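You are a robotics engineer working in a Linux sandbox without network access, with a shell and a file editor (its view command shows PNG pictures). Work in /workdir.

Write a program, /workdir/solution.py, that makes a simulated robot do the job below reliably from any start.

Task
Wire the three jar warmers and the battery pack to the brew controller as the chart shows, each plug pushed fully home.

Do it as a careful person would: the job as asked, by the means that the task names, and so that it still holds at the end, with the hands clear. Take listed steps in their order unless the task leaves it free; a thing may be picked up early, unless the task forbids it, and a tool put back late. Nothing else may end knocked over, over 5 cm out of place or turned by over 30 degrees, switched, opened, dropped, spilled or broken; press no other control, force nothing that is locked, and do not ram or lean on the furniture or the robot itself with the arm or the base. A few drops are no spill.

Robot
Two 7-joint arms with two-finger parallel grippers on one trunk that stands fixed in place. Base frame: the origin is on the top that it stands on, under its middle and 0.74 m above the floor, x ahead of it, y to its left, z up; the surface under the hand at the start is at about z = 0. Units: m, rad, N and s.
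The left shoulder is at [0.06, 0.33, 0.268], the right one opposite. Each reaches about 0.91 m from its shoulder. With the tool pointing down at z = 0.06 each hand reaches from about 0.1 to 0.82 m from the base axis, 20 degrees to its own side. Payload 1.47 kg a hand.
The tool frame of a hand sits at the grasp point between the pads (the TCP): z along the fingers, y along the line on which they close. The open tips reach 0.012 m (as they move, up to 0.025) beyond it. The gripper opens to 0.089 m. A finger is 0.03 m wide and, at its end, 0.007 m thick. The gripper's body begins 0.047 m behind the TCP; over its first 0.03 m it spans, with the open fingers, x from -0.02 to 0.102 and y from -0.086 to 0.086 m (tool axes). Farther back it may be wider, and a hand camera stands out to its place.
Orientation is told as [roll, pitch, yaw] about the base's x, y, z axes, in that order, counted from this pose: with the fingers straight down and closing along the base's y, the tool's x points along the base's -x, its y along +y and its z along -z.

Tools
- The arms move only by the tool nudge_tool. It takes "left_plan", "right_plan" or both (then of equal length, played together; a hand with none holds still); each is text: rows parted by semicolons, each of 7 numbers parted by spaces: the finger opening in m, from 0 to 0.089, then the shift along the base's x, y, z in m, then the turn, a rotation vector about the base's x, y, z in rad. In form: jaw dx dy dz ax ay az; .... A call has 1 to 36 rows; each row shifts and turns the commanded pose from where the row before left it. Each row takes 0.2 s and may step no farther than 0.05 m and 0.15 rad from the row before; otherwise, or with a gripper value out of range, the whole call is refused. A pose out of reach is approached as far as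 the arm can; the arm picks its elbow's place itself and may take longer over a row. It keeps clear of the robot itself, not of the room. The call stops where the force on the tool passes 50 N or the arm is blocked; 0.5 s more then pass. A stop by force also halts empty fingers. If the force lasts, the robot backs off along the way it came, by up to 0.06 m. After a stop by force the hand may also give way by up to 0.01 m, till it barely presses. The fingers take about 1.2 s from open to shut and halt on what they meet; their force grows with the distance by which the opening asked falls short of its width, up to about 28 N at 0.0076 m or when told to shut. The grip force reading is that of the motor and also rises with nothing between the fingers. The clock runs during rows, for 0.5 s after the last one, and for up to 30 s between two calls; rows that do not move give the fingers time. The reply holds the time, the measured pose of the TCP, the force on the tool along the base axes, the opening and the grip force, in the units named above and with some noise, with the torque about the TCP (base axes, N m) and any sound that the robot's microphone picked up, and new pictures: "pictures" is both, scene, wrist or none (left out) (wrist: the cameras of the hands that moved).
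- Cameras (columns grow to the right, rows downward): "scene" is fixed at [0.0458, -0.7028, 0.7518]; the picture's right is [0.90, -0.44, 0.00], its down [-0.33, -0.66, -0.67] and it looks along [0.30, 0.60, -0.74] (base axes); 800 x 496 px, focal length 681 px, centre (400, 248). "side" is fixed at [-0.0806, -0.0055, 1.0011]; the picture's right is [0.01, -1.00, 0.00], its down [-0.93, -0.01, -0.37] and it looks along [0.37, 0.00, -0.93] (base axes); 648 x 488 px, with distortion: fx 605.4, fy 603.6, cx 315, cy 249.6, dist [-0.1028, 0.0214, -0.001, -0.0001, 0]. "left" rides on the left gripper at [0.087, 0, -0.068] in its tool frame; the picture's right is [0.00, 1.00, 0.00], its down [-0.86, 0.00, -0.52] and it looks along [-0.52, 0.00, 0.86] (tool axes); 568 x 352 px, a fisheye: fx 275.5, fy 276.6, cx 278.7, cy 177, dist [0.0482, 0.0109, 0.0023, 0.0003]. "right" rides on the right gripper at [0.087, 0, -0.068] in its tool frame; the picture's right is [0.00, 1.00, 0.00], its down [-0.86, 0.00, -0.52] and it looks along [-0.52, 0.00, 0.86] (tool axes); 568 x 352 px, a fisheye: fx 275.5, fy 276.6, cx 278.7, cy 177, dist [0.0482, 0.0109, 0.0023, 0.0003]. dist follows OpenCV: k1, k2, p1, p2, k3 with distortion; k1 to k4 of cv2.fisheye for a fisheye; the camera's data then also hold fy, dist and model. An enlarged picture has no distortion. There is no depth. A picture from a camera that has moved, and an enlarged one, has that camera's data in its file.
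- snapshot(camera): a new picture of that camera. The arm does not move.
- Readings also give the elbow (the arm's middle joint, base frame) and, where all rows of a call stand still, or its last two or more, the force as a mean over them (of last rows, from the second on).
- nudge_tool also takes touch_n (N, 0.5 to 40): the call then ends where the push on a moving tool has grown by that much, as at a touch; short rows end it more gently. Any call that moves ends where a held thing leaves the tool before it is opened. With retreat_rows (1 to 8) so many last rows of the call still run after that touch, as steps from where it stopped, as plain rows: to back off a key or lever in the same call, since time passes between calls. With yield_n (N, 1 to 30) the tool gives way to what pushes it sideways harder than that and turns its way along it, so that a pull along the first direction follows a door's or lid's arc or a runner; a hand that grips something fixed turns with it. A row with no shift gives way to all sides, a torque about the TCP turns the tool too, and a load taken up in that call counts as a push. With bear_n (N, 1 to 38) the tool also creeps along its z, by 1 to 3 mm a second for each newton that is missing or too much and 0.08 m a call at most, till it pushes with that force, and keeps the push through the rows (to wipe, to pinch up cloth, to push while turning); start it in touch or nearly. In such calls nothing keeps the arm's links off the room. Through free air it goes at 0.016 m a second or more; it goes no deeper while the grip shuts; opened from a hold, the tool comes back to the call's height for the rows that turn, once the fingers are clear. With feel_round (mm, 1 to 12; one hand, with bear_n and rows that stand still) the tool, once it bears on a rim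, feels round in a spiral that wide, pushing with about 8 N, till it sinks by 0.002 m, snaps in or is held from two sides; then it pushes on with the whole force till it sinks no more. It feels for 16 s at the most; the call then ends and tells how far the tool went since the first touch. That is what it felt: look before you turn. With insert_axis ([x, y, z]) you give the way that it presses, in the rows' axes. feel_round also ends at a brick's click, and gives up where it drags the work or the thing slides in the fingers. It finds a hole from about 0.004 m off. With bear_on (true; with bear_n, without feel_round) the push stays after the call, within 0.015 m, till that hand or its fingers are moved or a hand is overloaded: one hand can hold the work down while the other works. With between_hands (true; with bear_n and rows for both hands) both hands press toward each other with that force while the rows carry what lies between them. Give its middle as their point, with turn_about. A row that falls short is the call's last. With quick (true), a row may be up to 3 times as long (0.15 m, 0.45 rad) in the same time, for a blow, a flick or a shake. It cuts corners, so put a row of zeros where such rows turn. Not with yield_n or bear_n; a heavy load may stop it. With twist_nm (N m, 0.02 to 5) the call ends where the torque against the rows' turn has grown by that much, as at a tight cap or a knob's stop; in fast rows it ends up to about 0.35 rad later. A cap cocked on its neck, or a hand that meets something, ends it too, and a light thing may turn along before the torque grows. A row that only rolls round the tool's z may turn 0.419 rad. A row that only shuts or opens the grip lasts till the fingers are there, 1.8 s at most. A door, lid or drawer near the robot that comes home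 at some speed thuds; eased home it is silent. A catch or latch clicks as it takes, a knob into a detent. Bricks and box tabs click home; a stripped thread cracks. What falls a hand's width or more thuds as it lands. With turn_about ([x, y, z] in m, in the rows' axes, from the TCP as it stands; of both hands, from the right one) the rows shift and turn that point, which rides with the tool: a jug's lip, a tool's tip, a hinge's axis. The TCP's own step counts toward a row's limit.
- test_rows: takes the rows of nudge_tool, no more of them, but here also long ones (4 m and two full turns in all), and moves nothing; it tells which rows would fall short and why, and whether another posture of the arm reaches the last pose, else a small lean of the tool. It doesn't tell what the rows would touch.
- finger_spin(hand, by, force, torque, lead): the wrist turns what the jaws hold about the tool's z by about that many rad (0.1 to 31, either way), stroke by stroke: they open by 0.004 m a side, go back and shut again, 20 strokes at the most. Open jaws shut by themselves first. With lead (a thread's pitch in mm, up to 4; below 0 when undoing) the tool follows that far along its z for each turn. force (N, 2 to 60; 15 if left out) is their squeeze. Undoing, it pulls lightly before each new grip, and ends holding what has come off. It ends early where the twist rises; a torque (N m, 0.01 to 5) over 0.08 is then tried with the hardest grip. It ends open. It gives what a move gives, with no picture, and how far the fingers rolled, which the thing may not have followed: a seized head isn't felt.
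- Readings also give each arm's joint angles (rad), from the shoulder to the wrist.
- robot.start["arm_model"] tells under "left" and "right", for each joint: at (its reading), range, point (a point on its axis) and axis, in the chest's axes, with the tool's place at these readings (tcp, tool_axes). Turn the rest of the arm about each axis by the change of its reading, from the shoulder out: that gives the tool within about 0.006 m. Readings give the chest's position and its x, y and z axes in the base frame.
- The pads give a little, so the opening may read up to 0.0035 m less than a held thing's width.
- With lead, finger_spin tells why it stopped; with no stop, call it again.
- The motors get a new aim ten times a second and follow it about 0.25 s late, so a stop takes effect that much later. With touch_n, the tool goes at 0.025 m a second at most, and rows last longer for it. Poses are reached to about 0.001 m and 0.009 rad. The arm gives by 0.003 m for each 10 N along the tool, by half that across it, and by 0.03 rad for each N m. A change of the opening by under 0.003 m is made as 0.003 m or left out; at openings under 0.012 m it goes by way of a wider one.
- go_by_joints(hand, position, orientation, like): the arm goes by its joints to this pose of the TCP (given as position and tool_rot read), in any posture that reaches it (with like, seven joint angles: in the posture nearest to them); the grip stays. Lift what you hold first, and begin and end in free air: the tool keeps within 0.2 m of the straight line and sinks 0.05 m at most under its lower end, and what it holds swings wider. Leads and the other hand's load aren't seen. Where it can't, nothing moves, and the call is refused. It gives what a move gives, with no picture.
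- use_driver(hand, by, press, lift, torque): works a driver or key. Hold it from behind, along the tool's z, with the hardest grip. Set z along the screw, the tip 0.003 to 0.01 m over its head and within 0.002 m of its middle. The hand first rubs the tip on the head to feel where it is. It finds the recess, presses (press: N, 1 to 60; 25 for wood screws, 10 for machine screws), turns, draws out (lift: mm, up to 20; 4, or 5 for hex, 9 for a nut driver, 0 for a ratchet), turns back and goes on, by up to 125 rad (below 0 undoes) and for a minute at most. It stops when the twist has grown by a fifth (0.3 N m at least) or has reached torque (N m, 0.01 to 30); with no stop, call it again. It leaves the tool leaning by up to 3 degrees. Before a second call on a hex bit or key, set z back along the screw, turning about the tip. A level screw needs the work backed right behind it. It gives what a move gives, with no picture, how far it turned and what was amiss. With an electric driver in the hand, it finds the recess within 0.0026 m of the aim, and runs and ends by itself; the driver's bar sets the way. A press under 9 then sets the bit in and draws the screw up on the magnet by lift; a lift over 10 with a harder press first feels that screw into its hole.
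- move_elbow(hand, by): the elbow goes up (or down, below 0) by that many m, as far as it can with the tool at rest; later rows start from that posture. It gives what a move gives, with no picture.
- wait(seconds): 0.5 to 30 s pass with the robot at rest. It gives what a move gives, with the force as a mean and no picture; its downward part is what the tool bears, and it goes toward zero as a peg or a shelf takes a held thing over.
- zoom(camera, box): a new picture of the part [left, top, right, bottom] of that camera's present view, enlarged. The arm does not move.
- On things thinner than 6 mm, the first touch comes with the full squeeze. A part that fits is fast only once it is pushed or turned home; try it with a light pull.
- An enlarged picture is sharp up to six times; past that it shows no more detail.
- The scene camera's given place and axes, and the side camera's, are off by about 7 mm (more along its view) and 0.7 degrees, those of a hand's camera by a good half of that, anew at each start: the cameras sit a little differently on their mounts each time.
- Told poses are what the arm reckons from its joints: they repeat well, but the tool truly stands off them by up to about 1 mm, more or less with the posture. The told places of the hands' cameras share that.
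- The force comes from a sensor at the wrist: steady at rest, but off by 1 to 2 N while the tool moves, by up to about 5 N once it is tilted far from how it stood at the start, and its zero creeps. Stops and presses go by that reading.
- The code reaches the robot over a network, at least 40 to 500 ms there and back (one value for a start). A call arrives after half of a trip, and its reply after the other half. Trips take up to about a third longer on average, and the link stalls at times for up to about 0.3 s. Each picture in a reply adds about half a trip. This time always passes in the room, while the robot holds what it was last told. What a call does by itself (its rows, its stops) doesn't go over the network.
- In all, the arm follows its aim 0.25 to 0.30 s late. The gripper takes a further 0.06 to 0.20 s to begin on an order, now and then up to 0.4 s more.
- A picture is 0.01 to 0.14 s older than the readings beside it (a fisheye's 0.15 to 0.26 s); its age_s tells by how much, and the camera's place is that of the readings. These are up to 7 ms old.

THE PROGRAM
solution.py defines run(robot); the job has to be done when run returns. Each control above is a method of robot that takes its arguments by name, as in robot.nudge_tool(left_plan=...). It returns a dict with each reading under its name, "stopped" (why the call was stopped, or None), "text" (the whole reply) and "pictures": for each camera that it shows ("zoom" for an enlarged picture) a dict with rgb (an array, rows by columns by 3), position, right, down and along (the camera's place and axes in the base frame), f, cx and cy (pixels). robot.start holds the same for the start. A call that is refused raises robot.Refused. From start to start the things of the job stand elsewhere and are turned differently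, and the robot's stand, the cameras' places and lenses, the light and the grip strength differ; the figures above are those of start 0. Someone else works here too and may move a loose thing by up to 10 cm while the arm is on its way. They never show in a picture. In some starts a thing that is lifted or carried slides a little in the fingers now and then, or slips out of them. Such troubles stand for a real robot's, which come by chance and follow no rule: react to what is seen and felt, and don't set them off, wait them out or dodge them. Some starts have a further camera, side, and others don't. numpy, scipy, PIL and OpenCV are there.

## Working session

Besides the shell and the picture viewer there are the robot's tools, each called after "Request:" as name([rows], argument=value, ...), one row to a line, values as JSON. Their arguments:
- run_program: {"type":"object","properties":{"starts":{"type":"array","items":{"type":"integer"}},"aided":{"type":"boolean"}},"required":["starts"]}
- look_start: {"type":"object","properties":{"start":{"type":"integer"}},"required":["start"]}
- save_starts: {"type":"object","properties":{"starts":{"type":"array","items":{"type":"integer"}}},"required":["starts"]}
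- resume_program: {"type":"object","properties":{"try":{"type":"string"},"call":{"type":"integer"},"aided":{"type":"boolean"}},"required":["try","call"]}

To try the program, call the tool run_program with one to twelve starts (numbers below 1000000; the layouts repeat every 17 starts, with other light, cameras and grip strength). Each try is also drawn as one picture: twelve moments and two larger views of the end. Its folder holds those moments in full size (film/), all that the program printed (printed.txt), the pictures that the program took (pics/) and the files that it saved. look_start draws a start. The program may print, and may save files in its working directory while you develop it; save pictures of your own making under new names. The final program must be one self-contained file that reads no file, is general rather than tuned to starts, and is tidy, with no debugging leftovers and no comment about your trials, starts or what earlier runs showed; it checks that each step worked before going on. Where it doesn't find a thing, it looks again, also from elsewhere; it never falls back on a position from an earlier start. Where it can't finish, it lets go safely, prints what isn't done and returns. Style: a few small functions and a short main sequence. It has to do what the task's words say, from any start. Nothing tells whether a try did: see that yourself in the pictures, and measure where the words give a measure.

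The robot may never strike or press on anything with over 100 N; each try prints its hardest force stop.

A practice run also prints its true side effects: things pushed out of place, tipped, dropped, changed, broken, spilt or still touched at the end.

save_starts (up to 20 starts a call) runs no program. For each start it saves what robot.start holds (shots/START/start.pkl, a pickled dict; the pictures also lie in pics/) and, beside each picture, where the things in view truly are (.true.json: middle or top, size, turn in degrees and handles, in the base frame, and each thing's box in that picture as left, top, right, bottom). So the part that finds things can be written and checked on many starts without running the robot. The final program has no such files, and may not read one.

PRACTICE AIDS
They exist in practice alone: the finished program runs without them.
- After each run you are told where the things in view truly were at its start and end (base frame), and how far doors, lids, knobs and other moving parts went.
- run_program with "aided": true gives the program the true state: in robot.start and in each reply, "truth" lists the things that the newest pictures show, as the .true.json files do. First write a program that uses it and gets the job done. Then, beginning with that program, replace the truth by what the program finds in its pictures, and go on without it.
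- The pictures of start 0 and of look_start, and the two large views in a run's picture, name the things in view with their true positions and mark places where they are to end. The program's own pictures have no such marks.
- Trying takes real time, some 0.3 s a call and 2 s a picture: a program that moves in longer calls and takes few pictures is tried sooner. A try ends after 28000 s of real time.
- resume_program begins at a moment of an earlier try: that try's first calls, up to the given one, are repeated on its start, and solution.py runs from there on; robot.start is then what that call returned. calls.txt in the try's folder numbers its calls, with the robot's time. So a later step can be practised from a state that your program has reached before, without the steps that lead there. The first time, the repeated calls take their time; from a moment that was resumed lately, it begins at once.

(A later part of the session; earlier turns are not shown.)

```bash
cd /workdir; cat src/j_plug.py src/z_main.py
```

```text
# ---------------------------------------------------------------- plugging in

GIVE = 0.0002                         # how far the hand is moved to shed a newton of load
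FIRM = 25                             # the push that seats a plug once it has snapped in


def tip(hand):
    """Where the tip of a held plug is."""
    return hand.held.carried(hand.position, attitude(hand.angles)).along(PIN[hand.held.colour])


def tip_at(hand, point, angles):
    """The pose that puts the tip of a held plug at a point."""
    return point - attitude(angles) @ hand.held.along(PIN[hand.held.colour]), angles


def over_socket(step, height):
    position, angles = upright(step.hand.held, step.socket, step.yaw)
    return position + UP * height, angles


def routes(room, step):
    """Ways for the tip of a plug over the device to its socket, as offsets from it, as far as the hand has room.

    The first slides up under the cords that hang there; the others drag a cord that lies there off to one side."""
    position, angles = over_socket(step, PIN[step.hand.held.colour])
    posts = [post for post in room.posts if np.linalg.norm(post[:2] - step.socket[:2]) > 0.001]

    def free(offset, least=0):
        shifts = np.outer(np.linspace(0, 1, 9), room.devices[0].spot(*offset) - room.devices[0].origin)
        gaps = np.array([clearance((position + shift, angles), posts) for shift in shifts])
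        return shifts[max(np.cumprod(gaps >= min(gaps[0], 0.001)).sum() - 1, least)]

    fronts = np.array([(0, -27), (13, -20), (-13, -20), (16, -8), (-16, -8)])
    front = max(fronts, key=lambda offset: np.linalg.norm(free(offset)))
    start, over = free(front, 4), UP * 0.016
    sweeps = [[start, start + over, free(-0.3 * end) + over, free(-0.3 * end), free(end)]
              for end in np.array([(0, -42), (-38, -12), (38, -12)]) if np.linalg.norm(free(end)) > 0.015]
    return [[start, free(-0.3 * front)], *sweeps]


def carry(step, shift):
    """Bring a plug down beside its socket; if the other hand holds the other end, it keeps the cord above."""
    hand, holder, swing = step.hand, step.hand.other, min(abs(step.yaw), 0.5)
    position, angles = over_socket(step, PIN[hand.held.colour] + 0.012)
    if holder.held:
        above = step.socket + [0.05, (0.04 + 0.02 * swing) * holder.side, -0.05 - 0.015 * swing]
        for height in (0.155, 0):
            move([(hand, position + shift + UP * height, angles, None), (holder, *holding(holder, above + UP * height), None)],
                 seconds=3)
    else:
        across = step.socket[1] * hand.side < -0.15           # the wrist then has to keep off the other shoulder
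        for lift, seconds in (([0, 0.03 * hand.side * across, 0.085], 4), (UP * 0.045, 1.2), (0, 1.2)):
            hand.go(position + shift + lift, angles, seconds=seconds)


def touch_down(hand, point, angles):
    """Lower the tip of a held plug slowly toward a point, until it meets something."""
    return hand.go(*tip_at(hand, point, angles), seconds=(tip(hand) - point)[2] / 0.006, touch_n=7)


def find_hole(hand, hole, route, angles, reach):
    """Follow a route just above the device to a socket and feel for that; returns whether the plug snapped in."""
    for offset in (*route, 0):
        hand.go(*tip_at(hand, hole + offset + UP * 0.0027, angles), seconds=0.8, touch_n=15)
    reply = touch_down(hand, hole - UP * (PIN[hand.held.colour] + 0.002), angles)
    print('  touched', tip(hand) - HOME[0])
    if tip(hand)[2] > hole[2] - 0.0025:
        reply = hand.go(seconds=1, bear_n=12, feel_round=reach, insert_axis=[0, 0, -1])
        print('  felt', tip(hand) - HOME[0], hand.angles, bool(reply["stopped"]))
        if "snap" not in reply["text"]:
            reply = hand.go(*tip_at(hand, tip(hand), angles), seconds=1, touch_n=25)
    return "snap" in reply["text"]


def push(hand, zero, limit, snapped):
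    """Push a plug down in short steps, giving way to side loads and to its slant; returns whether it has snapped in.

    As it snaps in it has to run on for a good millimetre, which it cannot do with a cord caught under it."""
    before = np.inf
    for _ in range(18):
        force, torque = hand.load - zero
        slant = (torque - np.cross(tip(hand) - hand.position, force)) @ attitude(hand.angles)[:, 1]
        print('  pushed', tip(hand) - HOME[0], force, slant, hand.angles[1], snapped)
        swing = np.clip(0.2 * (slant - np.clip(slant, -0.07, 0.07)), -0.025, 0.025)
        swing *= not snapped and abs(hand.angles[1] + swing + LEAN) < 0.17
        missing = (FIRM if snapped else limit) - force[2]
        if missing < 0 and abs(swing) < 0.008:
            break
        shift = force * [GIVE, GIVE, 0] - UP * min(0.0008 * (missing > 0) + missing * GIVE, 0.0025)
        before = before if snapped else tip(hand)[2]
        snapped |= "snap" in hand.go(*tip_at(hand, tip(hand) + shift, hand.angles + [0, swing, 0]), seconds=0.4)["text"]
    print('  ran on', (before - tip(hand)[2]) * 1000)
    return snapped and before - tip(hand)[2] > 0.0011


def ease(hand, zero):
    """Take the load off a plug without pulling at it; returns whether it stays down."""
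    lowest = tip(hand)[2]
    for _ in range(8):
        load = (hand.load - zero)[0] - UP
        if np.linalg.norm(load) > 3:
            hand.go(hand.position + load * GIVE * 0.75, touch_n=40)
    print('  eased', tip(hand) - HOME[0], (hand.load - zero)[0], (tip(hand)[2] - lowest) * 1000)
    return tip(hand)[2] - lowest < 0.00065


HOME = [0]


def press_home(room, step):
    """Bring a held plug to its socket, feel it in and push it home; after a miss it comes in another way."""
    hand, pin, ways = step.hand, PIN[step.hand.held.colour], routes(room, step)
    hole, beside, angles = step.socket.copy(), step.socket + ways[0][0], over_socket(step, 0)[1]
    HOME[0] = step.socket
    carry(step, ways[0][0])
    for attempt in range(6):
        hand.go(*tip_at(hand, np.append(beside[:2], tip(hand)[2]), angles), seconds=1)
        note_grip(hand, 'hover', beside)
        zero = hand.load
        touch_down(hand, beside - UP * 0.009, angles)
        hole[2] = tip(hand)[2]
        print('  level', tip(hand) - HOME[0])
        if hole[2] < beside[2] - 0.005:                       # the plug sits too deep in the fingers
            break
        snapped = find_hole(hand, hole, ways[attempt % len(ways)], angles, min(6 + 2 * attempt, 12))
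        depth = hole[2] - tip(hand)[2]
        if depth > pin - 0.0005 and not snapped:              # the pin has gone over the back edge
            hole -= heading(room.devices[0].facing) * 0.008
        elif depth > 0.0015:
            snapped = push(hand, zero, 30 if attempt < 2 else 37, snapped)
            if ease(hand, zero) and snapped and hole[2] - tip(hand)[2] > pin - 0.0008:
                note_grip(hand, 'pressed', step.socket)
                return hand.held, hand.position, hand.angles
            note_grip(hand, 'jammed', step.socket)
            hole, angles[1] = tip(hand), hand.angles[1]
        hand.go(hand.position + UP * (pin + 0.015), seconds=2, touch_n=40)
    move([(each, each.position + UP * 0.12, None, None) for each in room.hands if each.held], touch_n=10)
    hand.held = None
    room.jams += 1
    raise (Trouble if room.jams < 8 else Stuck)("a plug would not go home")


def unplug(hand, held, position, angles):
    """Take a plug out again, in the grip in which it went in."""
    hand.go(position + UP * 0.22, angles, BODY[held.colour][held.quarters()] + 0.01)
    hand.go(position + UP * 0.05, angles, seconds=2)
    hand.go(position, angles, seconds=2, touch_n=10)
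    hand.grip(held)
    hand.go(position + UP * 0.04, angles, seconds=3, touch_n=40)


# ---------------------------------------------------------------- one lead

def ready(hand):
    """Whether a hand holds its plug in the grip for plugging in."""
    return hand.held.axes[2, 2] > np.cos(LEAN) - 0.01


def get_ready(steps):
    """Give each hand a plug in the grip for plugging in, with the first one below.

    Changing places twists the cord, so the plug that comes down is let go and caught anew; only a hand that
    has to be turned right round keeps it, since it cannot pass under the other one."""
    first = steps[0]
    while True:
        lower, upper = sorted(steps, key=lambda step: step.hand.position[2] if step.hand.held else 0)
        if not lower.hand.held:
            hoist(upper.hand)
            catch(lower.hand, lower.quarters)
        elif not ready(lower.hand):
            let_go(lower.hand)
        elif ready(upper.hand) and lower is first and abs(lower.hand.angles[2] - first.yaw) < 2:
            return
        elif ready(upper.hand) and upper is first and abs(first.yaw) > 2:
            change_places(lower.hand, first.yaw)
        else:
            change_places(lower.hand, 0)
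            let_go(upper.hand)


def get_clear(room):
    """Take the empty hands to their waiting places, and a held plug up from the devices."""
    for hand in sorted(room.hands, key=lambda hand: (bool(hand.held), -hand.position[2])):
        if not hand.held and np.linalg.norm(hand.position - waiting(hand)[0]) > 0.01:
            let_go(hand)
            withdraw(room, hand)
        elif hand.held and hand.position[2] < 0.11:
            hand.go(hand.position + UP * 0.05, seconds=2)


def empty_hands(room):
    """Lay down what the hands hold and take them to their waiting places."""
    lower, upper = sorted(room.hands, key=lambda hand: hand.position[2])
    if upper.held:
        lower.held = None
    get_clear(room)
    for hand in room.hands:
        try:
            if hand.held:
                hoist(hand)
                lay_down(room, hand)
        finally:
            hand.held = None


def connect(room, steps, seated):
    """Plug in what is not yet seated of the lead in hand. A lost second plug is regained by taking the first one out."""
    if len(seated) == 1 and not steps[1].hand.held:
        unplug(steps[0].hand, *seated[0])
        seated.clear()
    if not seated:
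        get_ready(steps)
    for step in steps[len(seated):]:
        seated.append(press_home(room, step))
        room.posts.append(plug_post(step.socket))
        let_go(step.hand)
        if "pop" in withdraw(room, step.hand):
            seated.pop()
            raise Trouble("a plug was pulled out again")


def see_through(room, steps):
    """Connect the lead that a hand holds, going back a stage after each setback."""
    seated = []
    for setbacks in range(10):
        if not seated and (setbacks > 4 or not any(hand.held for hand in room.hands)):
            raise Trouble("the lead has to be taken up anew")
        try:
            if setbacks:
                get_clear(room)
            return connect(room, steps, seated)
        except Trouble as trouble:
            print('TROUBLE', trouble, room.hands[0].robot.n); room.hands[0].robot.snapshot(camera='scene')
    steps[1].hand.held = None
    raise Stuck("a lead could not be plugged in at both ends")


def lay_wire(room, options):
    """Take up a lead and lay the next wire with it. A colour that could not be picked up is put off."""
    empty_hands(room)
    _, wire, steps = min(options, key=lambda option: option[0] + room.misses[option[1].colour] // 2 * 4)
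    room.misses[wire.colour] += 1
    first = steps[0].hand
    pick(room, wire.colour, first, wire.leaning(first, [option[1] for option in options]))
    room.misses[wire.colour] = 0
    print('WIRE',wire.name,[(s.hand.name,round(np.degrees(s.yaw)),s.quarters) for s in steps],'picker',[h.name for h in room.hands if h.held][0],'call',room.hands[0].robot.n)
    see_through(room, steps)
    return wire


class Room:
    """The hands, the devices, the posts that the hands keep clear of, and what has been tried in picking leads up."""

    def __init__(self, hands, devices, posts):
        self.hands, self.devices, self.posts = hands, devices, posts
        self.middle = devices[0].origin[1] - 0.02
        self.tried, self.misses, self.jams = [], dict.fromkeys(BODY, 0), 0


# ---------------------------------------------------------------- the job

def persist(tries, action, *arguments):
    """The result of an action, which is tried anew after each setback."""
    for _ in range(tries):
        try:
            return action(*arguments)
        except Trouble as trouble:
            print('TROUBLE2', trouble, arguments[0].hands[0].robot.n); arguments[0].hands[0].robot.snapshot(camera='scene')
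    raise Stuck("one setback followed another")


def list_wires(controller, battery, asked):
    """The seven wires, each with its two sockets."""
    row = controller.sockets["red", 1] - controller.sockets["white", 0]
    facing = np.arctan2(-row[0], row[1])
    wires = [Wire(f"{colour} lead {n}", colour, (warmer.sockets[colour, 0], controller.sockets[colour, n]), facing)
             for colour, warmer, n in asked]
    return wires + [Wire("power lead", "white", (controller.sockets["white", 0], battery.sockets["white", 0]), facing)]


def look_round(hands):
    """Find the devices and read the chart, from other places if need be."""
    for middle in (-0.07, -0.03, -0.11):
        try:
            move([(hand, np.append(hand.position[:2], 0.37), None, None) for hand in hands])
            for hand in hands:
                hand.rest()
            views = survey(hands, middle)
            controller, battery, *warmers = devices = find_devices(views)
            chart_view, asked = study_chart(hands, views, controller, warmers)
            hands[0].rest()
            return Room(hands, devices, fixed_posts(warmers, chart_view)), list_wires(controller, battery, asked)
        except Trouble as trouble:
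            print(trouble)
    raise Stuck("the devices or the chart could not be made out")


def wire_up(room, wires):
    """Lay the wires in the order that leaves the hands most room; returns those that are done."""
    ranking, done = planner(room.hands, wires, room.posts + [BOOM_MARGIN]), frozenset()
    try:
        while len(done) < len(wires):
            done |= {persist(10, lay_wire, room, ranking(done))}
    except Stuck as reason:
        print(reason)
    return done


def standing(room, wires):
    """With the hands empty and clear: those of the wires whose plugs are both seen to stand in their sockets."""
    empty_hands(room)
    views = look_from(room.hands, room.middle, SURVEY[1:2] + SURVEY[4:5])
    for hand in room.hands:
        hand.rest()

    def seen(socket, colour):
        points = socket + np.outer(np.linspace(0.006, 0.022, 10), UP)[None]
        shares = [np.mean(coloured(view.sample(points), "pale" if colour == "white" else colour) > 0) for view in views]
        print('SEEN', colour, socket, shares)
        return sum(sorted(shares)[-2:]) > 1.1

    return [wire for wire in wires if all([seen(socket, wire.colour) for socket in wire.sockets])]


def run(robot):
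    left, right = Hand(robot, "left"), Hand(robot, "right")
    left.other, right.other = right, left
    missing = ["all leads"]
    try:
        room, wires = look_round([left, right])
        keep('survey',dict(mounts=[h.mount for h in room.hands],gains=[h.gain for h in room.hands],devices=[(d.origin,d.facing,d.sockets) for d in room.devices]))
        done = wire_up(room, wires)
        missing = [wire.name for wire in wires if wire not in done] or ["the last check"]
        done = persist(3, standing, room, done)
        missing = [wire.name for wire in wires if wire not in done]
    except Stuck as reason:
        print(reason)
    print("Not done: " + ", ".join(missing) if missing else "All seven leads are plugged in.")
```

```bash
cd /workdir; cat src/e_plugs.py src/f_survey.py src/g_room.py src/h_pick.py
```

```text
# ---------------------------------------------------------------- plugs

BODY = dict(red=(0.013, 0.013, 0.028), blue=(0.013, 0.013, 0.028), white=(0.018, 0.011, 0.027))
BLADE = (0.012, 0.0045, 0.009)
ROUNDING = 0.0025
ON_TABLE = np.array([0.01, 0.0003, 0.01, 0.01, 0.3, 0.01])
PIN = dict(red=0.009, blue=0.014, white=0.009)
EDGES = np.array([np.roll([a, b, t], k + 1) for k in range(3) for a in (-1, 1) for b in (-1, 1)
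                  for t in np.linspace(-0.99, 0.99, 9 if k == 2 else 4)])


@dataclass
class Plug:
    """A plug: the middle of its body's front, and its axes (across, through, toward the tip) as columns."""
    colour: str
    front: np.ndarray
    axes: np.ndarray

    def along(self, distance):
        return self.front + self.axes[:, 2] * distance

    def moved(self, change):
        """Shifted and turned about its middle, in its own axes."""
        axes = self.axes @ turn(change[3:])
        return Plug(self.colour, self.along(-0.014) + self.axes @ change[:3] + axes[:, 2] * 0.014, axes)

    def quarters(self):
        """For a plug in a tool's frame: 0 if the fingers are on its sides, 1 if on its faces."""
        return int(abs(self.axes[1, 1]) > 0.7)

    def carried(self, position, axes):
        """From a tool's frame into the base frame."""
        return Plug(self.colour, position + axes @ self.front, axes @ self.axes)

    def outline(self, view, with_blade):
        """Pixels of points that lie a little inside the plug's outline, how far inside, and which of them count."""
        found = []
        for size, middle, inset in ((BODY[self.colour], -0.5, ROUNDING), (BLADE, 0.5, 0.001))[:1 + with_blade]:
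            local = EDGES * (np.array(size) / 2 - inset) + UP * size[2] * middle
            sight = (view.origin - self.front) @ self.axes - local
            rim = ((sight * EDGES > 0) & (abs(EDGES) == 1)).sum(1) == 1
            aside = abs((local * unit(np.cross(sight, UP))).sum(1))
            if size is BLADE:
                rim &= EDGES[:, 2] > 0.7
            else:
                rim &= (EDGES[:, 2] > -1) | (aside > 0.0035)
                rim &= (EDGES[:, 2] < 1) | (aside > (0.006 if self.colour == "white" else 0.0025))
            found.append((view.pixels(self.front + local @ self.axes.T), np.where(rim, inset, np.nan)))
        return [np.concatenate(part) for part in zip(*found)]


def disc(size):
    return cv2.getStructuringElement(cv2.MORPH_ELLIPSE, (size, size))


def edge_distance(view, shape):
    """For each pixel, how far it lies outside the parts where shape is above 0, as an angle."""
    mask = np.uint8(cv2.resize(shape, None, fx=2, fy=2) > 0)
    outside, inside = (cv2.distanceTransform(m, cv2.DIST_L2, 5) for m in (1 - mask, mask))
    return cv2.resize(outside - inside + mask - 0.5, shape.shape[::-1], interpolation=cv2.INTER_AREA) / 2 / view.focal[0]


def fit_plug(views, shapes, guess, doubt, scales, rolls=(0,)):
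    """The plug pose whose outline fits the shapes in the views, and the share of the outline that does.

    doubt tells how far the guess may be off along and about each of its axes; the fit is refined through scales."""
    fields = [edge_distance(view, shape) * np.linalg.norm(guess.front - view.origin) for view, shape in zip(views, shapes)]

    def misses(change):
        found = []
        for view, field in zip(views, fields):
            at, inset = guess.moved(change).outline(view, guess.colour == "white" and len(views) > 1)
            found.append(map_coordinates(field, at.T[::-1], float, order=1, mode="nearest") + inset)
        return np.concatenate(found)

    def residuals(change, scale):
        miss = np.nan_to_num(misses(change)) / scale
        return np.append(np.sign(miss) * np.sqrt(np.log1p(miss ** 2)), change / doubt)

    fits = []
    for roll in rolls:
        change = np.array([0, 0, 0, 0, 0, roll], float)
        for scale in scales:
            result = least_squares(residuals, change, x_scale=[0.001] * 3 + [0.06] * 3, args=(scale,), max_nfev=25)
            change = result.x
        fits.append((result.cost, tuple(change)))
    change = np.array(min(fits)[1])
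    miss = misses(change)
    return guess.moved(change), np.mean(abs(miss[np.isfinite(miss)]) < scales[-1] + 0.0004)


def lying_plugs(view, colour, devices):
    """The plugs of a colour that lie on the table, each with whether its lead lies uncovered."""
    patch = Patch(np.array([0.33, view.origin[1], 0.007]), 0, 0.72, 0.7, 0.001)
    rgb, seen = view.sample(patch.points), unhidden(view, patch.points)
    for device in devices:
        lifted = patch.points + (view.origin - patch.points) * (device.origin[2] - 0.007) / (view.origin[2] - 0.007)
        seen &= device.outside(lifted, device.face.boxes[0]) > 2
    mask, wood = np.uint8((coloured(rgb, colour) > 0) & seen), coloured(rgb, "wood") > 0
    leads = cv2.connectedComponents(mask)[1]
    count, blobs = cv2.connectedComponents(cv2.morphologyEx(mask, cv2.MORPH_OPEN, disc(9)))
    found = []
    for k in range(1, count):
        blob = np.uint8(blobs == k)
        middle, size, angle = cv2.minAreaRect(cv2.findNonZero(blob))
        around = cv2.dilate(blob, disc(19)) > cv2.dilate(blob, disc(5))
        if not (9 < min(size) < 28 and 21 < max(size) < 55 and wood[around].mean() > 0.45):
            continue
        middle, way = patch.place(middle), heading(-np.radians(angle) - np.pi / 2 * (size[0] > size[1]))
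        lead = leads[blob > 0][0]
        offsets = patch.points[leads == lead] - middle
        cable = offsets[(np.linalg.norm(offsets, axis=1) < 0.05) & (abs(offsets @ np.cross(UP, way)) < 0.012)] @ way
        cable = cable[abs(cable) > 0.022]
        way *= -np.sign(cable.sum() or 1)
        front = middle * [1, 1, 0] + way * 0.013 + UP * BODY[colour][1] / 2
        guess = Plug(colour, front, np.column_stack([np.cross(UP, way), UP, way]))
        plug, fit = fit_plug([view], [coloured(view.rgb, colour)], guess, ON_TABLE, (0.003, 0.0018))
        if fit > 0.85 and len(cable) > 10:
            found.append((plug, lead))
    return [(plug, sum(other == lead for _, other in found) == 2) for plug, lead in found]


# ---------------------------------------------------------------- survey

# Camera place, point looked at and yaw for the left hand; the right hand's are their mirror images.
SURVEY = (((0.44, 0.15, 0.40), (0.28, 0.15, 0), np.pi), ((0.31, 0.17, 0.36), (0.31, 0.0, 0), np.pi / 2),
          ((0.33, 0.12, 0.45), (0.33, 0.16, 0), np.pi / 2), ((0.27, 0.15, 0.27), (0.27, 0.08, 0), np.pi / 2),
          ((0.13, 0.14, 0.37), (0.32, 0.14, 0), 0), ((0.15, 0.14, 0.22), (0.31, 0.14, 0), 0))


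def look_from(hands, middle, places):
    """Both hands' views from places on either side of a line y = middle."""
    views = []
    for eye, target, yaw in places:
        move([(hand, *camera_over(*np.array([eye, target]) * [1, hand.side, 1] + [0, middle, 0], yaw * hand.side), OPEN)
              for hand in hands])
        views += [hand.look() for hand in hands]
    return views


def survey(hands, middle):
    """Look at the table from all sides and calibrate the hand cameras."""
    views = [View(view.picture) for view in look_from(hands, middle, SURVEY)]
    owners = np.arange(len(views)) % 2
    for k, (hand, mount) in enumerate(zip(hands, fit_mounts(views, owners))):
        hand.mount, hand.gain = mount, balance(views[k::2])
    return [View(view.picture, hands[k].mount, hands[k].gain) for view, k in zip(views, owners)]


def study_chart(hands, views, controller, warmers):
    """A view of the chart behind the warmers and what it asks for; it is read from other places if need be."""
    hand, middle = hands[0], np.mean([warmer.origin for warmer in warmers], 0)
    hands[1].rest()
    for back, aside in ((0.09, 0), (0.12, -0.07), (0.12, 0.07), (0.16, 0), (0.05, 0)):
        hand.go(*camera_over(middle + [-back, aside, 0.3], middle + [0.24, aside, 0.15], 0))
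        view = hand.look()
        try:
            return view, read_chart(view, views, controller, warmers)
        except Trouble as trouble:
            print(trouble)
    raise Trouble("the chart could not be read")


# ---------------------------------------------------------------- room for the hand

TIP = np.array([0.015, 0, 0.025])     # a corner of the nearly shut fingers in the tool frame
LEAN = 0.73                           # between the fingers and a plug that is held for plugging in
HULL = np.array([(x, y * side, z, radius) for side in (1, -1) for x, y, z, radius in (     # balls that cover the hand
    (-11.5, 11, 21, 3.5), (11.5, 11, 21, 3.5), (-8, 14.5, 9, 7), (8, 14.5, 9, 7), (-8, 14.5, -3, 7), (8, 14.5, -3, 7),
    (0, 20, -22, 15), (0, 46, -40, 14), (4, 27, -75, 30), (0, 15, -120, 40), (0, 0, -180, 45), (0, 0, -250, 55),
    (89, 0, -80, 21), (62, 0, -102, 12), (-40, 0, -100, 20))]) / 1000
ROBOT_POSTS = [(0, 0, 0.055, 0.11), (0.055, 0, 0.035, 0.11), (-0.03, 0, 0.04, 0.22), (-0.055, 0, 0.04, 0.5),
               *((x, y * side, 0.078, 0.4) for side in (1, -1) for x, y in ((0.06, 0.33), (0.025, 0.29)))]
BOOM_MARGIN = (-0.03, 0, 0.04, 0.5)   # kept free in planning, so that a hand can rise in front of the camera boom


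def post(point, radius, top):
    return (*point[:2], radius, top)


def plug_post(socket):
    return post(socket, 0.008, socket[2] + 0.045)


def fixed_posts(warmers, chart_view):
    """Upright posts (x, y, radius, top) that cover the robot's feet, the jars and the chart that leans behind them.

    The blue leads drawn on the chart show where its middle is."""
    rights, tops = np.meshgrid(np.arange(-450, 450, 2), np.arange(90, 270, 2))
    sheet = warmers[0].spot(rights[..., None], 155 + 0.47 * tops[..., None]) * [1, 1, 0] + UP * tops[..., None] / 1000
    middle = rights[coloured(chart_view.sample(sheet), "blue") > 0].mean() - 14
    chart = [post(warmers[0].spot(middle + right, 172 + 0.45 * top), 0.02, top / 1000 + 0.015)
             for right in range(-200, 201, 20) for top in range(0, 271, 30)]
    return ROBOT_POSTS + [post(warmer.spot(0, 72), 0.031, 0.105) for warmer in warmers] + chart


def case_posts(devices):
    """Posts that cover the devices' cases, with a margin for open fingers."""
    return [post(device.spot(x + right, y + back), 0.006, device.face.height)
            for device in devices for _, x, y, width, depth in device.face.boxes[:1]
            for right in np.linspace(-width, width, 25) / 2 for back in np.linspace(-depth, depth, 7) / 2]


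def hull(pose):
    return pose[0] + HULL[:, :3] @ attitude(pose[1]).T


def clearance(pose, posts):
    """How near the hand comes to the posts."""
    balls, posts = hull(pose), np.array(posts)
    beside = np.linalg.norm(balls[:, None, :2] - posts[:, :2], axis=2) - posts[:, 2]
    return (np.hypot(np.maximum(beside, 0), np.maximum(balls[:, 2:] - posts[:, 3], 0)) - HULL[:, 3:]).min()


def slip_out(hand, pose):
    """Go to a pose, backing out of any cord that holds the fingers; returns what was told on the way."""
    told = ""
    for _ in range(4):
        reply = hand.go(*pose, touch_n=8)
        if not reply["stopped"]:
            return told + reply["text"]
        told += reply["text"] + hand.go(hand.position - attitude(hand.angles)[:, 2] * 0.04, touch_n=20)["text"]
    raise Trouble("a cord holds the fingers")


def withdraw(room, hand):
    """Go to the waiting place by way of a point that leaves room to the posts and the other hand.

    The fingers point straight down if there is room, and rise with little side step, so that cords slip off them."""
    if not hand.other.held and hand.position[2] < 0.25:
        hand.go(hand.position + UP * 0.02, hand.angles * UP, seconds=2, touch_n=20)
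    others, start, end = hull((hand.other.position, hand.other.angles)), (hand.position, hand.angles), waiting(hand)

    def merit(via):
        poses = [[a + (b - a) * share for a, b in zip(*leg)] for leg in ((start, via), (via, end))
                 for share in np.linspace(0.2, 1, 7)]
        gaps = [min(clearance(pose, room.posts) * 2, (cdist(hull(pose), others) - HULL[:, 3] - HULL[:, 3:]).min())
                for pose in poses]
        return min(*gaps, 0.07) - abs(via[0] - start[0]) @ [0.01, 0.15, 0.02] - max(np.linalg.norm(wrist(hand, via)) - 0.62, 0)

    vias = [(hand.position + [x, y * hand.side, max(z - hand.position[2], 0)], hand.angles)
            for x in (-0.06, -0.02, 0.03) for y in (-0.04, 0, 0.05, 0.1, 0.16) for z in (0.26, 0.34)]
    told = slip_out(hand, max(vias, key=merit))
    if hand.can_reach(end):
        hand.go(*end)
    hand.rest()
    return told


def grip(colour, lean, front, quarters=0):
    """A plug in the tool frame, its tip leaning toward the camera and the fingers on its sides or faces."""
    return Plug(colour, front, turn([0, lean, 0]) @ turn(UP * (quarters - 1) * np.pi / 2))


def plugging_grip(colour, quarters=0):
    """The grip that leaves the front of a plug standing out past the fingertips."""
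    return grip(colour, LEAN, TIP * [0.33, 1, 1] + turn([0, LEAN, 0]) @ UP * 0.0106, quarters)


def upright(held, socket, yaw):
    """The tool pose at which a held plug stands home in a socket."""
    angles = np.array([0, -np.arctan2(*held.axes[::2, 2]), yaw])
    return socket - attitude(angles) @ held.front, angles


# ---------------------------------------------------------------- the order of work

@dataclass(eq=False)
class Wire:
    name: str
    colour: str
    sockets: tuple
    facing: float

    def covers(self, socket):
        """Whether the cord is likely to hang over a socket in the row of the warmers."""
        places = (np.array(self.sockets) - socket) @ heading(self.facing + np.pi / 2)
        return self.colour != "white" and places.min() < 0.02 and places.max() > -0.02

    def twist(self, first):
        """The twist left in the cord if this hand plugs in first. A twisted cord sags over other sockets."""
        back, left, _ = (self.sockets[0] - self.sockets[1]) @ turn(UP * self.facing)
        return abs(2 * np.arctan2(left, back) + first.side * np.pi / 2) * (self.colour != "white")

    def leaning(self, first, later):
        """The side to which the loop is to lean, 1 for left. To the first hand's side it also sinks back on the warmers,
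        which it may only do where no later wire needs a socket."""
        places = [(wire.sockets[0] - self.sockets[0]) @ heading(self.facing + np.pi / 2) * first.side
                  for wire in later if "white" not in (wire.colour, self.colour)]
        return -first.side if any(0 < place < 0.13 for place in places) else first.side


@dataclass
class Step:
    """How one plug goes in: where, by which hand, at which yaw, and whether the fingers are on its faces."""
    socket: np.ndarray
    hand: Hand
    yaw: float
    quarters: int


def planner(hands, wires, posts):
    """A function that ranks the ways to go on after some wires are done: (cost of all the rest, wire, steps)."""

    @functools.cache
    def options(wire, end, hand):
        """For each swing of the hand: its cost to the arm, and the room to fixed things and to each socket's plug."""
        swings = np.radians(np.arange(0, 271, 90) if wire.colour == "white" else np.arange(-40, 91, 5))
        poses = [upright(plugging_grip(wire.colour), wire.sockets[end], wire.facing + hand.side * s) for s in swings]
        wrists = np.array([wrist(hand, pose) for pose in poses])
        free = swings - np.arctan2(wrists[:, 1], wrists[:, 0])
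        stretch = np.linalg.norm(wrists, axis=1)
        costs = (abs(swings) / 2 + 2 * np.maximum(1.1 - free, 0) + 20 * np.maximum(0.65 - free, 0)
                 + 50 * np.maximum(free - 6.1, 0) + 300 * np.maximum(abs(stretch - 0.435) - 0.195, 0))
        rooms = {(other, k): np.array([clearance(pose, [plug_post(socket)]) for pose in poses])
                 for other in wires for k, socket in enumerate(other.sockets)}
        return swings, costs, np.array([clearance(pose, posts) for pose in poses]), rooms

    def best_step(wire, end, hand, plugged, first):
        swings, costs, room, rooms = options(wire, end, hand)
        room = np.min([room] + [rooms[key] for key in plugged], 0)
        costs = costs + 1000 * np.maximum(0.002 - room, 0) + 30 * np.maximum(0.015 - room, 0)
        costs += 99 * ((0.45 < swings) & (swings < 4.5) if first else swings > 4.5)
        swing = swings[costs.argmin()]
        quarters = round(swing / (np.pi / 2)) % 2 if wire.colour == "white" else 0
        return costs.min(), Step(wire.sockets[end], hand, wire.facing + hand.side * swing, quarters)

    @functools.cache
    def ranking(done):
        plugged, ranked = [(wire, end) for wire in done for end in (0, 1)], []
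        for wire in (wire for wire in wires if wire not in done):
            rest = ranking(done | {wire})
            later = rest[0][0] + 3 * (wire.colour == "white") if rest else 0
            later += sum(other.covers(wire.sockets[0]) for other in done) ** 1.5
            for end in (0, 1):
                for first, second in (hands, hands[::-1]):
                    costs, steps = zip(best_step(wire, end, first, plugged, True),
                                       best_step(wire, 1 - end, second, plugged + [(wire, end)], False))
                    ranked.append((sum(costs) + later + 1.5 * end + 2 * wire.twist(first), wire, steps))
        return sorted(ranked, key=lambda option: option[0])

    return ranking


# ---------------------------------------------------------------- picking a lead up

def pick_pose(hand, plug, tilt):
    """The pose for gripping a lying plug with the hand tilted back over its cord, and the plug in that grip."""
    held = grip(plug.colour, np.pi / 2 - tilt, np.zeros(3))
    held.front = TIP * UP + held.axes @ [0, plug.front[2] - 0.0015 - TIP[0] * abs(np.sin(tilt)), 0.015 * (1 - tilt)]
    position, angles = pose_for(held, plug)
    stop = np.arctan2(*wrist(hand, (position, angles))[1::-1])
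    angles[2] = hand.side * (stop + (hand.side * angles[2] - stop) % (2 * np.pi))
    return (position, angles), held


def finger_room(view, plug):
    """The share of bare table where the fingers come down beside a lying plug."""
    half = BODY[plug.colour][0] / 2
    across, back = np.meshgrid(np.outer([1, -1], np.linspace(0.005, 0.018, 12) + half), np.linspace(-0.036, 0, 24))
    points = plug.front + across[..., None] * plug.axes[:, 0] + back[..., None] * plug.axes[:, 2]
    return np.mean(coloured(view.sample(points), "wood") > 0)


def bend(plug, lying):
    """The side of a lying plug on which the other leg of its lead lies: 1 left, -1 right, 0 unknown.

    The cord keeps this bend: taken up by this plug and plugged in, it stands in a loop that leans to the same side.
    Only a lead that lies at ease, with its legs side by side and 0.04 m apart, shows its bend."""
    offsets = [(other.front - plug.front) @ plug.axes for other, _ in lying if other.axes[:, 2] @ plug.axes[:, 2] > 0.98]
    return np.sign(sum(np.sign(left) for left, _, ahead in offsets if abs(abs(left) - 0.04) < 0.006 and abs(ahead) < 0.01))


def pick_options(room, hand, colour, leaning):
    """The ways for a hand to take a lead that it sees: (merit, hand, plug, tilt). Ways tried before count less."""
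    view, posts, options = hand.look(), room.posts + case_posts(room.devices), []
    lying = lying_plugs(view, colour, room.devices)
    for plug, uncovered in lying:
        appeal = uncovered + 3 * finger_room(view, plug) + 2 * (bend(plug, lying) == leaning)
        for tilt in (0.75, 0.6, 0.45, 0.26, 0.05, -0.15, -0.35):
            pose, _ = pick_pose(hand, plug, tilt)
            gap, stretch = clearance(pose, posts), np.linalg.norm(wrist(hand, pose))
            tried = sum(1 + (tilt == other) for front, other in room.tried if np.linalg.norm(front - plug.front) < 0.015)
            if gap > 0.002 and stretch < 0.64:
                merit = appeal + min(gap, 0.03) * 30 + min(tilt, 2.25 - 4 * tilt) - 0.7 * tried
                options.append((merit - 25 * max(0.27 - stretch, 0) - abs(stretch - 0.4), hand, plug, tilt))
    return options


def find_lead(room, colour, favoured, leaning):
    """The best way to take a lead of a colour: (hand, plug, tilt). The table is searched from several places."""
    for x, y, z in ((0.31, 0.28, 0.45), (0.2, 0.2, 0.4), (0.45, 0.3, 0.4)):
        eyes = [np.array([x, room.middle + y * hand.side, z]) for hand in room.hands]
        move([(hand, *camera_over(eye, eye * [1, 1, 0], hand.side * np.pi / 2), OPEN) for hand, eye in zip(room.hands, eyes)])
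        options = [option for hand in room.hands for option in pick_options(room, hand, colour, leaning)]
        if options:
            return max(options, key=lambda option: option[0] + (option[1] is favoured))[1:]
    raise Trouble(f"no {colour} lead was found within reach")


def pick(room, colour, favoured, leaning):
    """Lift a lead by one plug: if it can be done, with the favoured hand and so that its loop will lean to a given side."""
    hand, plug, tilt = find_lead(room, colour, favoured, leaning)
    room.tried.append((plug.front, tilt))
    hand.other.go(*waiting(hand.other))
    position, angles = pick_pose(hand, plug, tilt)[0]
    above = position + UP * 0.15, np.array([0, max(tilt, 0), angles[2]])
    cramped = not hand.can_reach(above, (position + UP * 0.07, angles), (position, angles))
    if cramped:
        hand.unfold(above[0] + UP * 0.05, above[1], WRIST_OVER)
    hand.go(*above)
    again = [p for p, _ in lying_plugs(hand.look(plug.front), colour, room.devices)
             if np.linalg.norm(p.front - plug.front) < 0.008]
    if not again:
        raise Trouble("the lead has moved")
    (position, angles), held = pick_pose(hand, again[0], tilt)
    print('PICK', hand.name, colour, position, angles, np.linalg.norm(wrist(hand, (position, angles))).round(3), clearance((position, angles), room.posts).round(3), cramped, (again[0].front-plug.front)*1000)
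    angles = hand.angles + wrap(angles - hand.angles)
    hand.go(position + UP * 0.07, angles, BODY[colour][0] + 0.013)
    hand.go(position + UP * 0.016, angles, seconds=1)
    if hand.go(position, angles, seconds=1, touch_n=8)["stopped"]:
        raise Trouble("the fingers met something on the way down")
    hand.grip(held)
    hand.go(position + UP * 0.08, seconds=1.5)
    hand.go([max(position[0], 0.24), position[1], 0.5 - 0.08 * cramped], seconds=4.2)
    if cramped:
        lay_down(room, hand)
        raise Trouble("a lead lay close to the shoulder and was moved out")


def lay_down(room, hand):
    """Lay the lead that hangs from a hand on the table at that hand's side."""
    spot, angles = room.devices[0].spot(20 - 270 * hand.side, 150) * [1, 1, 0], np.array([0, 0.3, hand.side * np.pi / 2])
    hand.go(spot + [0, 0.08 * hand.side, 0.4], angles, seconds=4.2)
    hand.go(spot + [0, 0.08 * hand.side, 0.25], seconds=2)
    hand.go(spot + UP * 0.06, seconds=3)
    hand.go(spot + UP * 0.035, seconds=1, touch_n=6)
    let_go(hand)
    hand.go(spot + UP * 0.28)
    hand.rest()
```

```bash
cd /workdir; for r in runs/036_* runs/037_*; do echo "$r: $(grep -h 'TROUBLE' $r/printed.txt | cut -c1-70 | tr '\n' ';' | cut -c1-400)"; done; cat dev/dry.py | head -70; cat dev/mk.sh
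```

```text
runs/036_start144: 
runs/036_start145: 
runs/036_start146: 
runs/036_start147: 
runs/036_start150: 
runs/036_start152: 
runs/036_start153: 
runs/036_start156: 
runs/036_start157: 
runs/036_start158: 
runs/036_start159: 
runs/036_start160: 
runs/037_start144: 
runs/037_start145: 
runs/037_start146: 
runs/037_start147: 
runs/037_start150: 
runs/037_start152: 
runs/037_start153: 
runs/037_start156: 
runs/037_start157: 
runs/037_start158: 
runs/037_start159: 
runs/037_start160: 
from two import *
import two as T2
from fake import layout,LAY,old_posts
import builtins
VERB=len(sys.argv)>1 and 'v' in sys.argv[1]
def dub(a,da,b,db):
    # cord length needed between two plug rears with exit directions
    best=9
    for k in (0.02,0.035,0.05):
        t=np.linspace(0,1,30)[:,None]; P=[a,a+da*k*1.5,b+db*k*1.5,b]
        c=(1-t)**3*P[0]+3*t*(1-t)**2*P[1]+3*t*t*(1-t)*P[2]+t**3*P[3]
        if k==0.035: best=np.linalg.norm(np.diff(c,axis=0),axis=1).sum()
    return best
def twist(A,B):
    a,b,da,db=A.along(-.037),B.along(-.037),-A.axes[:,2],-B.axes[:,2]; t=np.linspace(0,1,80)[:,None]
    for k in np.arange(0.04,0.3,0.005):
        P=[a,a+da*k,b+db*k,b]; c=(1-t)**3*P[0]+3*t*(1-t)**2*P[1]+3*t*t*(1-t)*P[2]+t**3*P[3]
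        if np.linalg.norm(np.diff(c,axis=0),axis=1).sum()>0.296: break
    T=np.vstack([da,unit(np.diff(c,axis=0)),-db]); x=A.axes[:,0].copy()
    for u,v in zip(T,T[1:]): x=x-(x@v)/(1+u@v)*(u+v)
    return np.arctan2(x@B.axes[:,1],x@B.axes[:,0])
class Bot:
    def __init__(s):
        s.q={};s.p={};s.R={};s.w={1:.089,-1:.089};s.hands=[];s.posts=None;s.anchor=None;s.t=0;s.worst={}
        for d in(1,-1): s.place(d,np.array([.33,.3*d,.36]),attitude(UP*d*np.pi/2),np.array([0.1,-0.7,0,2.3,0,1.55,-1.45]))
        pc=pic('/workdir/shots/0/pics/000_left'); s.start=s.rep()|dict(pictures=dict(left=pc,right=pc))
    def place(s,d,p,R,q):
        s.p[d],s.R[d]=p,R; s.q[d],ok=KIN[d].ik(p,R,q); return ok
    def rep(s):
        r=dict(stopped=None,text='snap')
        for d,n in((1,'left'),(-1,'right')):
            r|={n+'_position':s.p[d],n+'_tool_rot':Rotation.from_matrix(s.R[d]@TOOL_DOWN).as_euler('xyz'),n+'_gripper_width':s.w[d],n+'_contact_force':[0,0,0],n+'_wrist_torque':[0,0,0]}
        return r
    def go_by_joints(s,hand,position,orientation,like):
        s.place(1 if hand=='left' else -1,np.array(position),attitude(orientation),np.array(like,float)); return s.rep()
    def wait(s,seconds): s.t+=seconds; return s.rep()
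    def snapshot(s,camera): pass
    def test_rows(s,**k): return dict(text='')
    def nudge_tool(s,**k):
        import inspect
        fr=[f for f in inspect.stack() if f.function not in('nudge_tool','move','go','grip')][0]; name=f'{fr.function}:{fr.lineno}'
        rows={d:np.array([[float(x) for x in r.split()] for r in k[n+'_plan'].split(';')]) for d,n in((1,'left'),(-1,'right')) if n+'_plan' in k}
        N=len(next(iter(rows.values()))); s.t+=N*.2+.8; gap=(9,);bad=set();cord=0;room=9;sing=9
        for i in range(N):
            for d,r in rows.items():
                s.w[d]=max(r[i,0],0.013)
                if np.linalg.norm(r[i,1:4])>.05 or np.linalg.norm(r[i,4:])>.15: bad.add('row')
                if not s.place(d,s.p[d]+r[i,1:4],turn(r[i,4:])@s.R[d],s.q[d]): bad.add(d)
                pp,_,P,A=KIN[d].fk(s.q[d]); sing=min(sing,np.linalg.svd(np.r_[np.cross(A,pp-P).T,0.3*A.T],compute_uv=False)[-1])
                if d in bad: bad|={'j%d'%(j+1) for j in range(7) if min(abs(s.q[d][j]-KIN[d].lim[j]))<0.01}
            if i%2 and i<N-1: continue
            a,b=spheres(1,s.q[1],s.w[1]),spheres(-1,s.q[-1],s.w[-1])
            D=np.linalg.norm(a[:,None,:3]-b[None,:,:3],axis=2)-a[:,None,3]-b[None,:,3]; x,y=np.unravel_index(D.argmin(),D.shape)
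            gap=min(gap,(round(float(D.min()),3),NM[int(a[x,4])],NM[int(b[y,4])]))
            ends=[h.held.carried(s.p[h.side],s.R[h.side]) for h in s.hands if h.held]+([s.anchor] if s.anchor else [])
            if len(ends)==2:
                tw=twist(*ends)
                if getattr(s,'tw0',None) is None: s.tw=0
                else: s.tw+=(tw-s.tw0+np.pi/2)%np.pi-np.pi/2
                s.tw0=tw
            else: s.tw0=None
            if len(ends)==2: cord=max(cord,dub(ends[0].along(-.037),-ends[0].axes[:,2],ends[1].along(-.037),-ends[1].axes[:,2]))
            for d in rows: room=min(room,clearance((s.p[d],Rotation.from_matrix(s.R[d]@TOOL_DOWN).as_euler('xyz')),s.posts))
        flag=name.startswith('ph') and 'w' in sys.argv[1] or gap[0]<0.03 or bad or cord>0.295 or room<0.006 or sing<0.04
        if (flag or VERB) and not getattr(s,'mute',0): builtins.print('    ',name,'gap',gap,'cord %.3f room %.3f sv %.3f'%(cord,room,sing),bad or '','T',round(np.degrees(getattr(s,'tw',0))))
        return s.rep()
def print(*a): pass
def note_grip(*a): pass
def note_catch(*a): pass
import off
#!/bin/bash
# usage: dev/mk.sh main.py [nodebug]
cd /workdir
cat src/[a-y]*.py $1 > solution.py; [ -z "$2" ] && cat dev/state.py >> solution.py
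[ -z "$2" ] && cat dev/dbg.py >> solution.py
python -m py_compile solution.py && wc -l solution.py
```

```bash
cd /workdir; for r in runs/036_* runs/037_*; do echo "$r: $(grep -ah 'TROUBLE' $r/log.txt | cut -c1-60 | tr '\n' ';' | cut -c1-420)"; done; cat dev/dbg.py; sed -n 70,140p dev/dry.py
```

```text
runs/036_start144: 
runs/036_start145: TROUBLE2 a lead lay close to the shoulder and was moved out ;
runs/036_start146: 
runs/036_start147: TROUBLE a plug would not go home 863;TROUBLE a plug would not go home 1070;
runs/036_start150: 
runs/036_start152: 
runs/036_start153: 
runs/036_start156: 
runs/036_start157: 
runs/036_start158: 
runs/036_start159: 
runs/036_start160: 
runs/037_start144: TROUBLE2 a plug slipped out of the left hand 42;TROUBLE2 no blue lead was found within reach 578;TROUBLE2 no blue lead was found within reach 600;TROUBLE2 no blue lead was found within reach 1026;TROUBLE2 no blue lead was found within reach 1048;TROUBLE2 no blue lead was found within reach 1070;TROUBLE2 no blue lead was found within reach 1092;TROUBLE2 no blue lead was found within reach 1114;TROUBLE2 no blue lead wa
runs/037_start145: TROUBLE2 a lead lay close to the shoulder and was moved out ;TROUBLE a plug slipped out of the left hand 690;TROUBLE2 the lead has to be taken up anew 691;TROUBLE2 no red lead was found within reach 707;TROUBLE2 no red lead was found within reach 729;TROUBLE2 no red lead was found within reach 916;TROUBLE2 no red lead was found within reach 938;TROUBLE2 no red lead was found within reach 960;TROUBLE2 no red lead was 
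runs/037_start146: TROUBLE a plug slipped out of the left hand 164;TROUBLE2 the lead has to be taken up anew 165;TROUBLE2 no blue lead was found within reach 561;TROUBLE2 no blue lead was found within reach 583;TROUBLE2 no blue lead was found within reach 885;TROUBLE2 no blue lead was found within reach 907;TROUBLE2 no blue lead was found within reach 929;TROUBLE2 no blue lead was found within reach 951;TROUBLE2 no blue lead was found 
runs/037_start147: 
runs/037_start150: TROUBLE2 a plug slipped out of the left hand 42;TROUBLE a plug slipped out of the right hand 500;
runs/037_start152: TROUBLE a plug slipped out of the left hand 50;TROUBLE2 the lead has to be taken up anew 51;TROUBLE2 no red lead was found within reach 700;TROUBLE2 no red lead was found within reach 722;TROUBLE2 no red lead was found within reach 911;TROUBLE2 no red lead was found within reach 933;TROUBLE2 no red lead was found within reach 955;TROUBLE2 no red lead was found within reach 977;TROUBLE2 no red lead was found within re
runs/037_start153: TROUBLE a plug slipped out of the right hand 341;TROUBLE the right hand fell short of its goal (None) 364;TROUBLE the cord has caught on a hand 390;TROUBLE the cord has caught on a hand 394;TROUBLE the cord has caught on a hand 398;TROUBLE2 the lead has to be taken up anew 399;TROUBLE the cord has caught on a hand 819;TROUBLE the cord has caught on a hand 823;TROUBLE the cord has caught on a hand 827;TROUBLE the cord
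runs/037_start156: TROUBLE a plug slipped out of the left hand 178;TROUBLE a plug slipped out of the left hand 439;TROUBLE2 the left hand fell short of its goal (None) 555;
runs/037_start157: TROUBLE a plug slipped out of the right hand 108;TROUBLE a plug slipped out of the left hand 759;TROUBLE the cord has caught on a hand 807;TROUBLE the cord has caught on a hand 811;TROUBLE the cord has caught on a hand 815;TROUBLE the cord has caught on a hand 819;TROUBLE2 the lead has to be taken up anew 820;TROUBLE2 the right hand missed a blue plug 850;TROUBLE a plug would not go home 1034;TROUBLE the hanging plug
runs/037_start158: TROUBLE a plug slipped out of the left hand 198;TROUBLE a plug slipped out of the right hand 484;TROUBLE the cord has caught on a hand 515;TROUBLE the cord has caught on a hand 522;TROUBLE the cord has caught on a hand 529;TROUBLE the cord has caught on a hand 531;TROUBLE2 the lead has to be taken up anew 532;
runs/037_start159: TROUBLE a plug slipped out of the right hand 348;TROUBLE a plug slipped out of the right hand 1028;TROUBLE a plug slipped out of the right hand 1139;TROUBLE the right hand missed a white plug 1191;TROUBLE the right hand missed a white plug 1233;TROUBLE the right hand missed a white plug 1274;TROUBLE2 the lead has to be taken up anew 1275;TROUBLE the hanging plug is not seen clearly or is turned aw;TROUBLE the hanging
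runs/037_start160: TROUBLE2 the fingers met something on the way down 35;TROUBLE2 a plug slipped out of the left hand 199;TROUBLE2 a plug slipped out of the left hand 361;TROUBLE2 no red lead was found within reach 804;TROUBLE2 the left hand missed a red plug 834;TROUBLE2 the left hand missed a red plug 1019;TROUBLE2 the lead has moved 1040;TROUBLE2 the lead has moved 1061;TROUBLE2 the lead has moved 1083;TROUBLE2 no red lead was found


# ======== development wrapper (not part of the final program)
import pickle as _pk, time as _time
_out=open('log.txt','w',buffering=1)
def print(*a,**k): _out.write(' '.join(str(x) for x in a)+'\n')
class _Log:
    def __init__(s, robot):
        s._r=robot; s.start=robot.start; s.Refused=robot.Refused; s.n=0; s.t=0; s.last=robot.start; s.truth=[]
    def __getattr__(s, name):
        fn=getattr(s._r,name)
        def call(**kw):
            s.n+=1; t0=_time.time()
            rep=fn(**kw)
            if 't' in rep: s.t=rep['t']; s.last=rep
            if name in('zoom','snapshot'): print(f'  [{s.n}] {name} {kw.get("camera")}'); 
            elif 'left_position' in rep:
                o={k:v for k,v in kw.items() if not k.endswith('_plan')}
                txt=''
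                for h in('left','right'):
                    if h+'_plan' in kw or kw.get('hand')==h:
                        txt+=f" {h[0].upper()} p{rep[h+'_position']} r{rep[h+'_tool_rot']} f{rep[h+'_contact_force']} m{rep[h+'_wrist_torque']} w{rep[h+'_gripper_width']}/{rep[h+'_finger_force']} q{[round(v,2) for v in rep[h+'_joint angles']]}"
                extra=[l for l in rep['text'].split('\n') if not l.startswith(('stops so','t:','left_','right_','chest','left joints','right joints'))]
                print(f'  [{s.n}] t={s.t} {name}{txt} {o or ""} {extra or ""}')
            else: print(f'  [{s.n}] {name}: {rep["text"][:400]}')
            if 'truth' in rep: s.truth=rep['truth']
            return rep
        return call
_run=run
def run(robot):
    np.set_printoptions(precision=4,suppress=True,linewidth=200)
    try: return _run(_Log(robot))
    except Exception as e:
        import traceback; print(traceback.format_exc()); err=repr(e)
    raise RuntimeError(err)
import off
G=off.__dict__
Hand.look=lambda *a,**k:None
def _grip(h,held): h.go(jaw=0); h.held=held
Hand.grip=_grip
G.update(print=print,note_grip=note_grip,note_catch=note_catch,changed=lambda *a:None)
def hp(views,shapes,colour,near):
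    holder=[h for h in bot.hands if h.held][0]; yaw=holder.angles[2]+np.pi/2*holder.held.quarters()
    return Plug(colour,HANG+[0.01,0,0.005],turn(UP*yaw)@TOOL_DOWN@turn(UP*np.pi/2)),1
G['hanging_plug']=hp
def fpick(room,colour,fav,leaning):
    builtins.print("  leaning",leaning,end="")
    h=room.hands[1] if colour=='white' else fav; plug=Plug(colour,np.array([.36,.22*h.side+room.middle,.007]),np.column_stack([[h.side,0,0],UP,[0,-h.side,0]]))
    (p,a),held=pick_pose(h,plug,TILTS[NW%3]); h.go(p*[1,1,0]+UP*0.5,a,0); h.held=held; return h
TILTS=(0.45,0.05,-0.35)
G['pick']=fpick
Hand.fits=lambda *a:True
def ph(room,step):
    hand=step.hand; ways=routes(room,step); 'r' in sys.argv[1] and builtins.print("      ways",[[tuple(np.round(w[:2]*1000).astype(int).tolist()) for w in r[-2:]] for r in ways]); carry(step,ways[0][0])
    hand.go(*upright(hand.held,step.socket,step.yaw)); pl=hand.held.carried(hand.position,attitude(hand.angles))
    bot.anchor=None if bot.anchor else pl
    return hand.held,hand.position,hand.angles
G['press_home']=ph
_so=G['slip_out']
def so(hand,pose):
    'r' in sys.argv[1] and builtins.print('      via',np.round((pose[0]-hand.position)*1000)); return _so(hand,pose)
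G['slip_out']=so
G['print']=lambda *a: builtins.print(' ',*a[1:],round(bot.t)) if a[0] in('WIRE','TROUBLE') else None
import os
if 'WOFF' in os.environ: G['WOFF']=eval(os.environ['WOFF'])
Bot.n=0; Bot.Refused=ValueError
for X0,Y0 in [LAY[int(c)] for c in sys.argv[1] if c.isdigit()]:
    bot=Bot(); hands=[Hand(bot,'left'),Hand(bot,'right')]; bot.hands=hands; hands[0].other,hands[1].other=hands[::-1]
    ds,wires=layout(X0,Y0); room=Room(hands,ds,old_posts(ds[2:])); bot.posts=list(room.posts); rank=planner(hands,wires,room.posts+[BOOM_MARGIN]); done=frozenset()
    builtins.print('LAYOUT',X0,Y0); PK=0; NW=0
    while rank(done):
        for h in hands: h.rest()
        if 'w' in sys.argv[1]:
            while rank(done)[0][1].colour!='white': w=rank(done)[0][1]; done|={w}; room.posts+=[plug_post(s) for s in w.sockets]
            builtins.print('  after',len(done)); opts=rank(done)
            if 'PLAN' in os.environ:
                w=opts[0][1]; opts=[(0,w,[Step(w.sockets[e],hands[h],np.radians(y),abs(y)//90%2) for e,h,y in eval(os.environ['PLAN'])])]
            lay_wire(room,opts); break
        done|={lay_wire(room,rank(done))}; PK=1-PK; NW+=1
        if 'o' in sys.argv[1] and NW==3: break
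```

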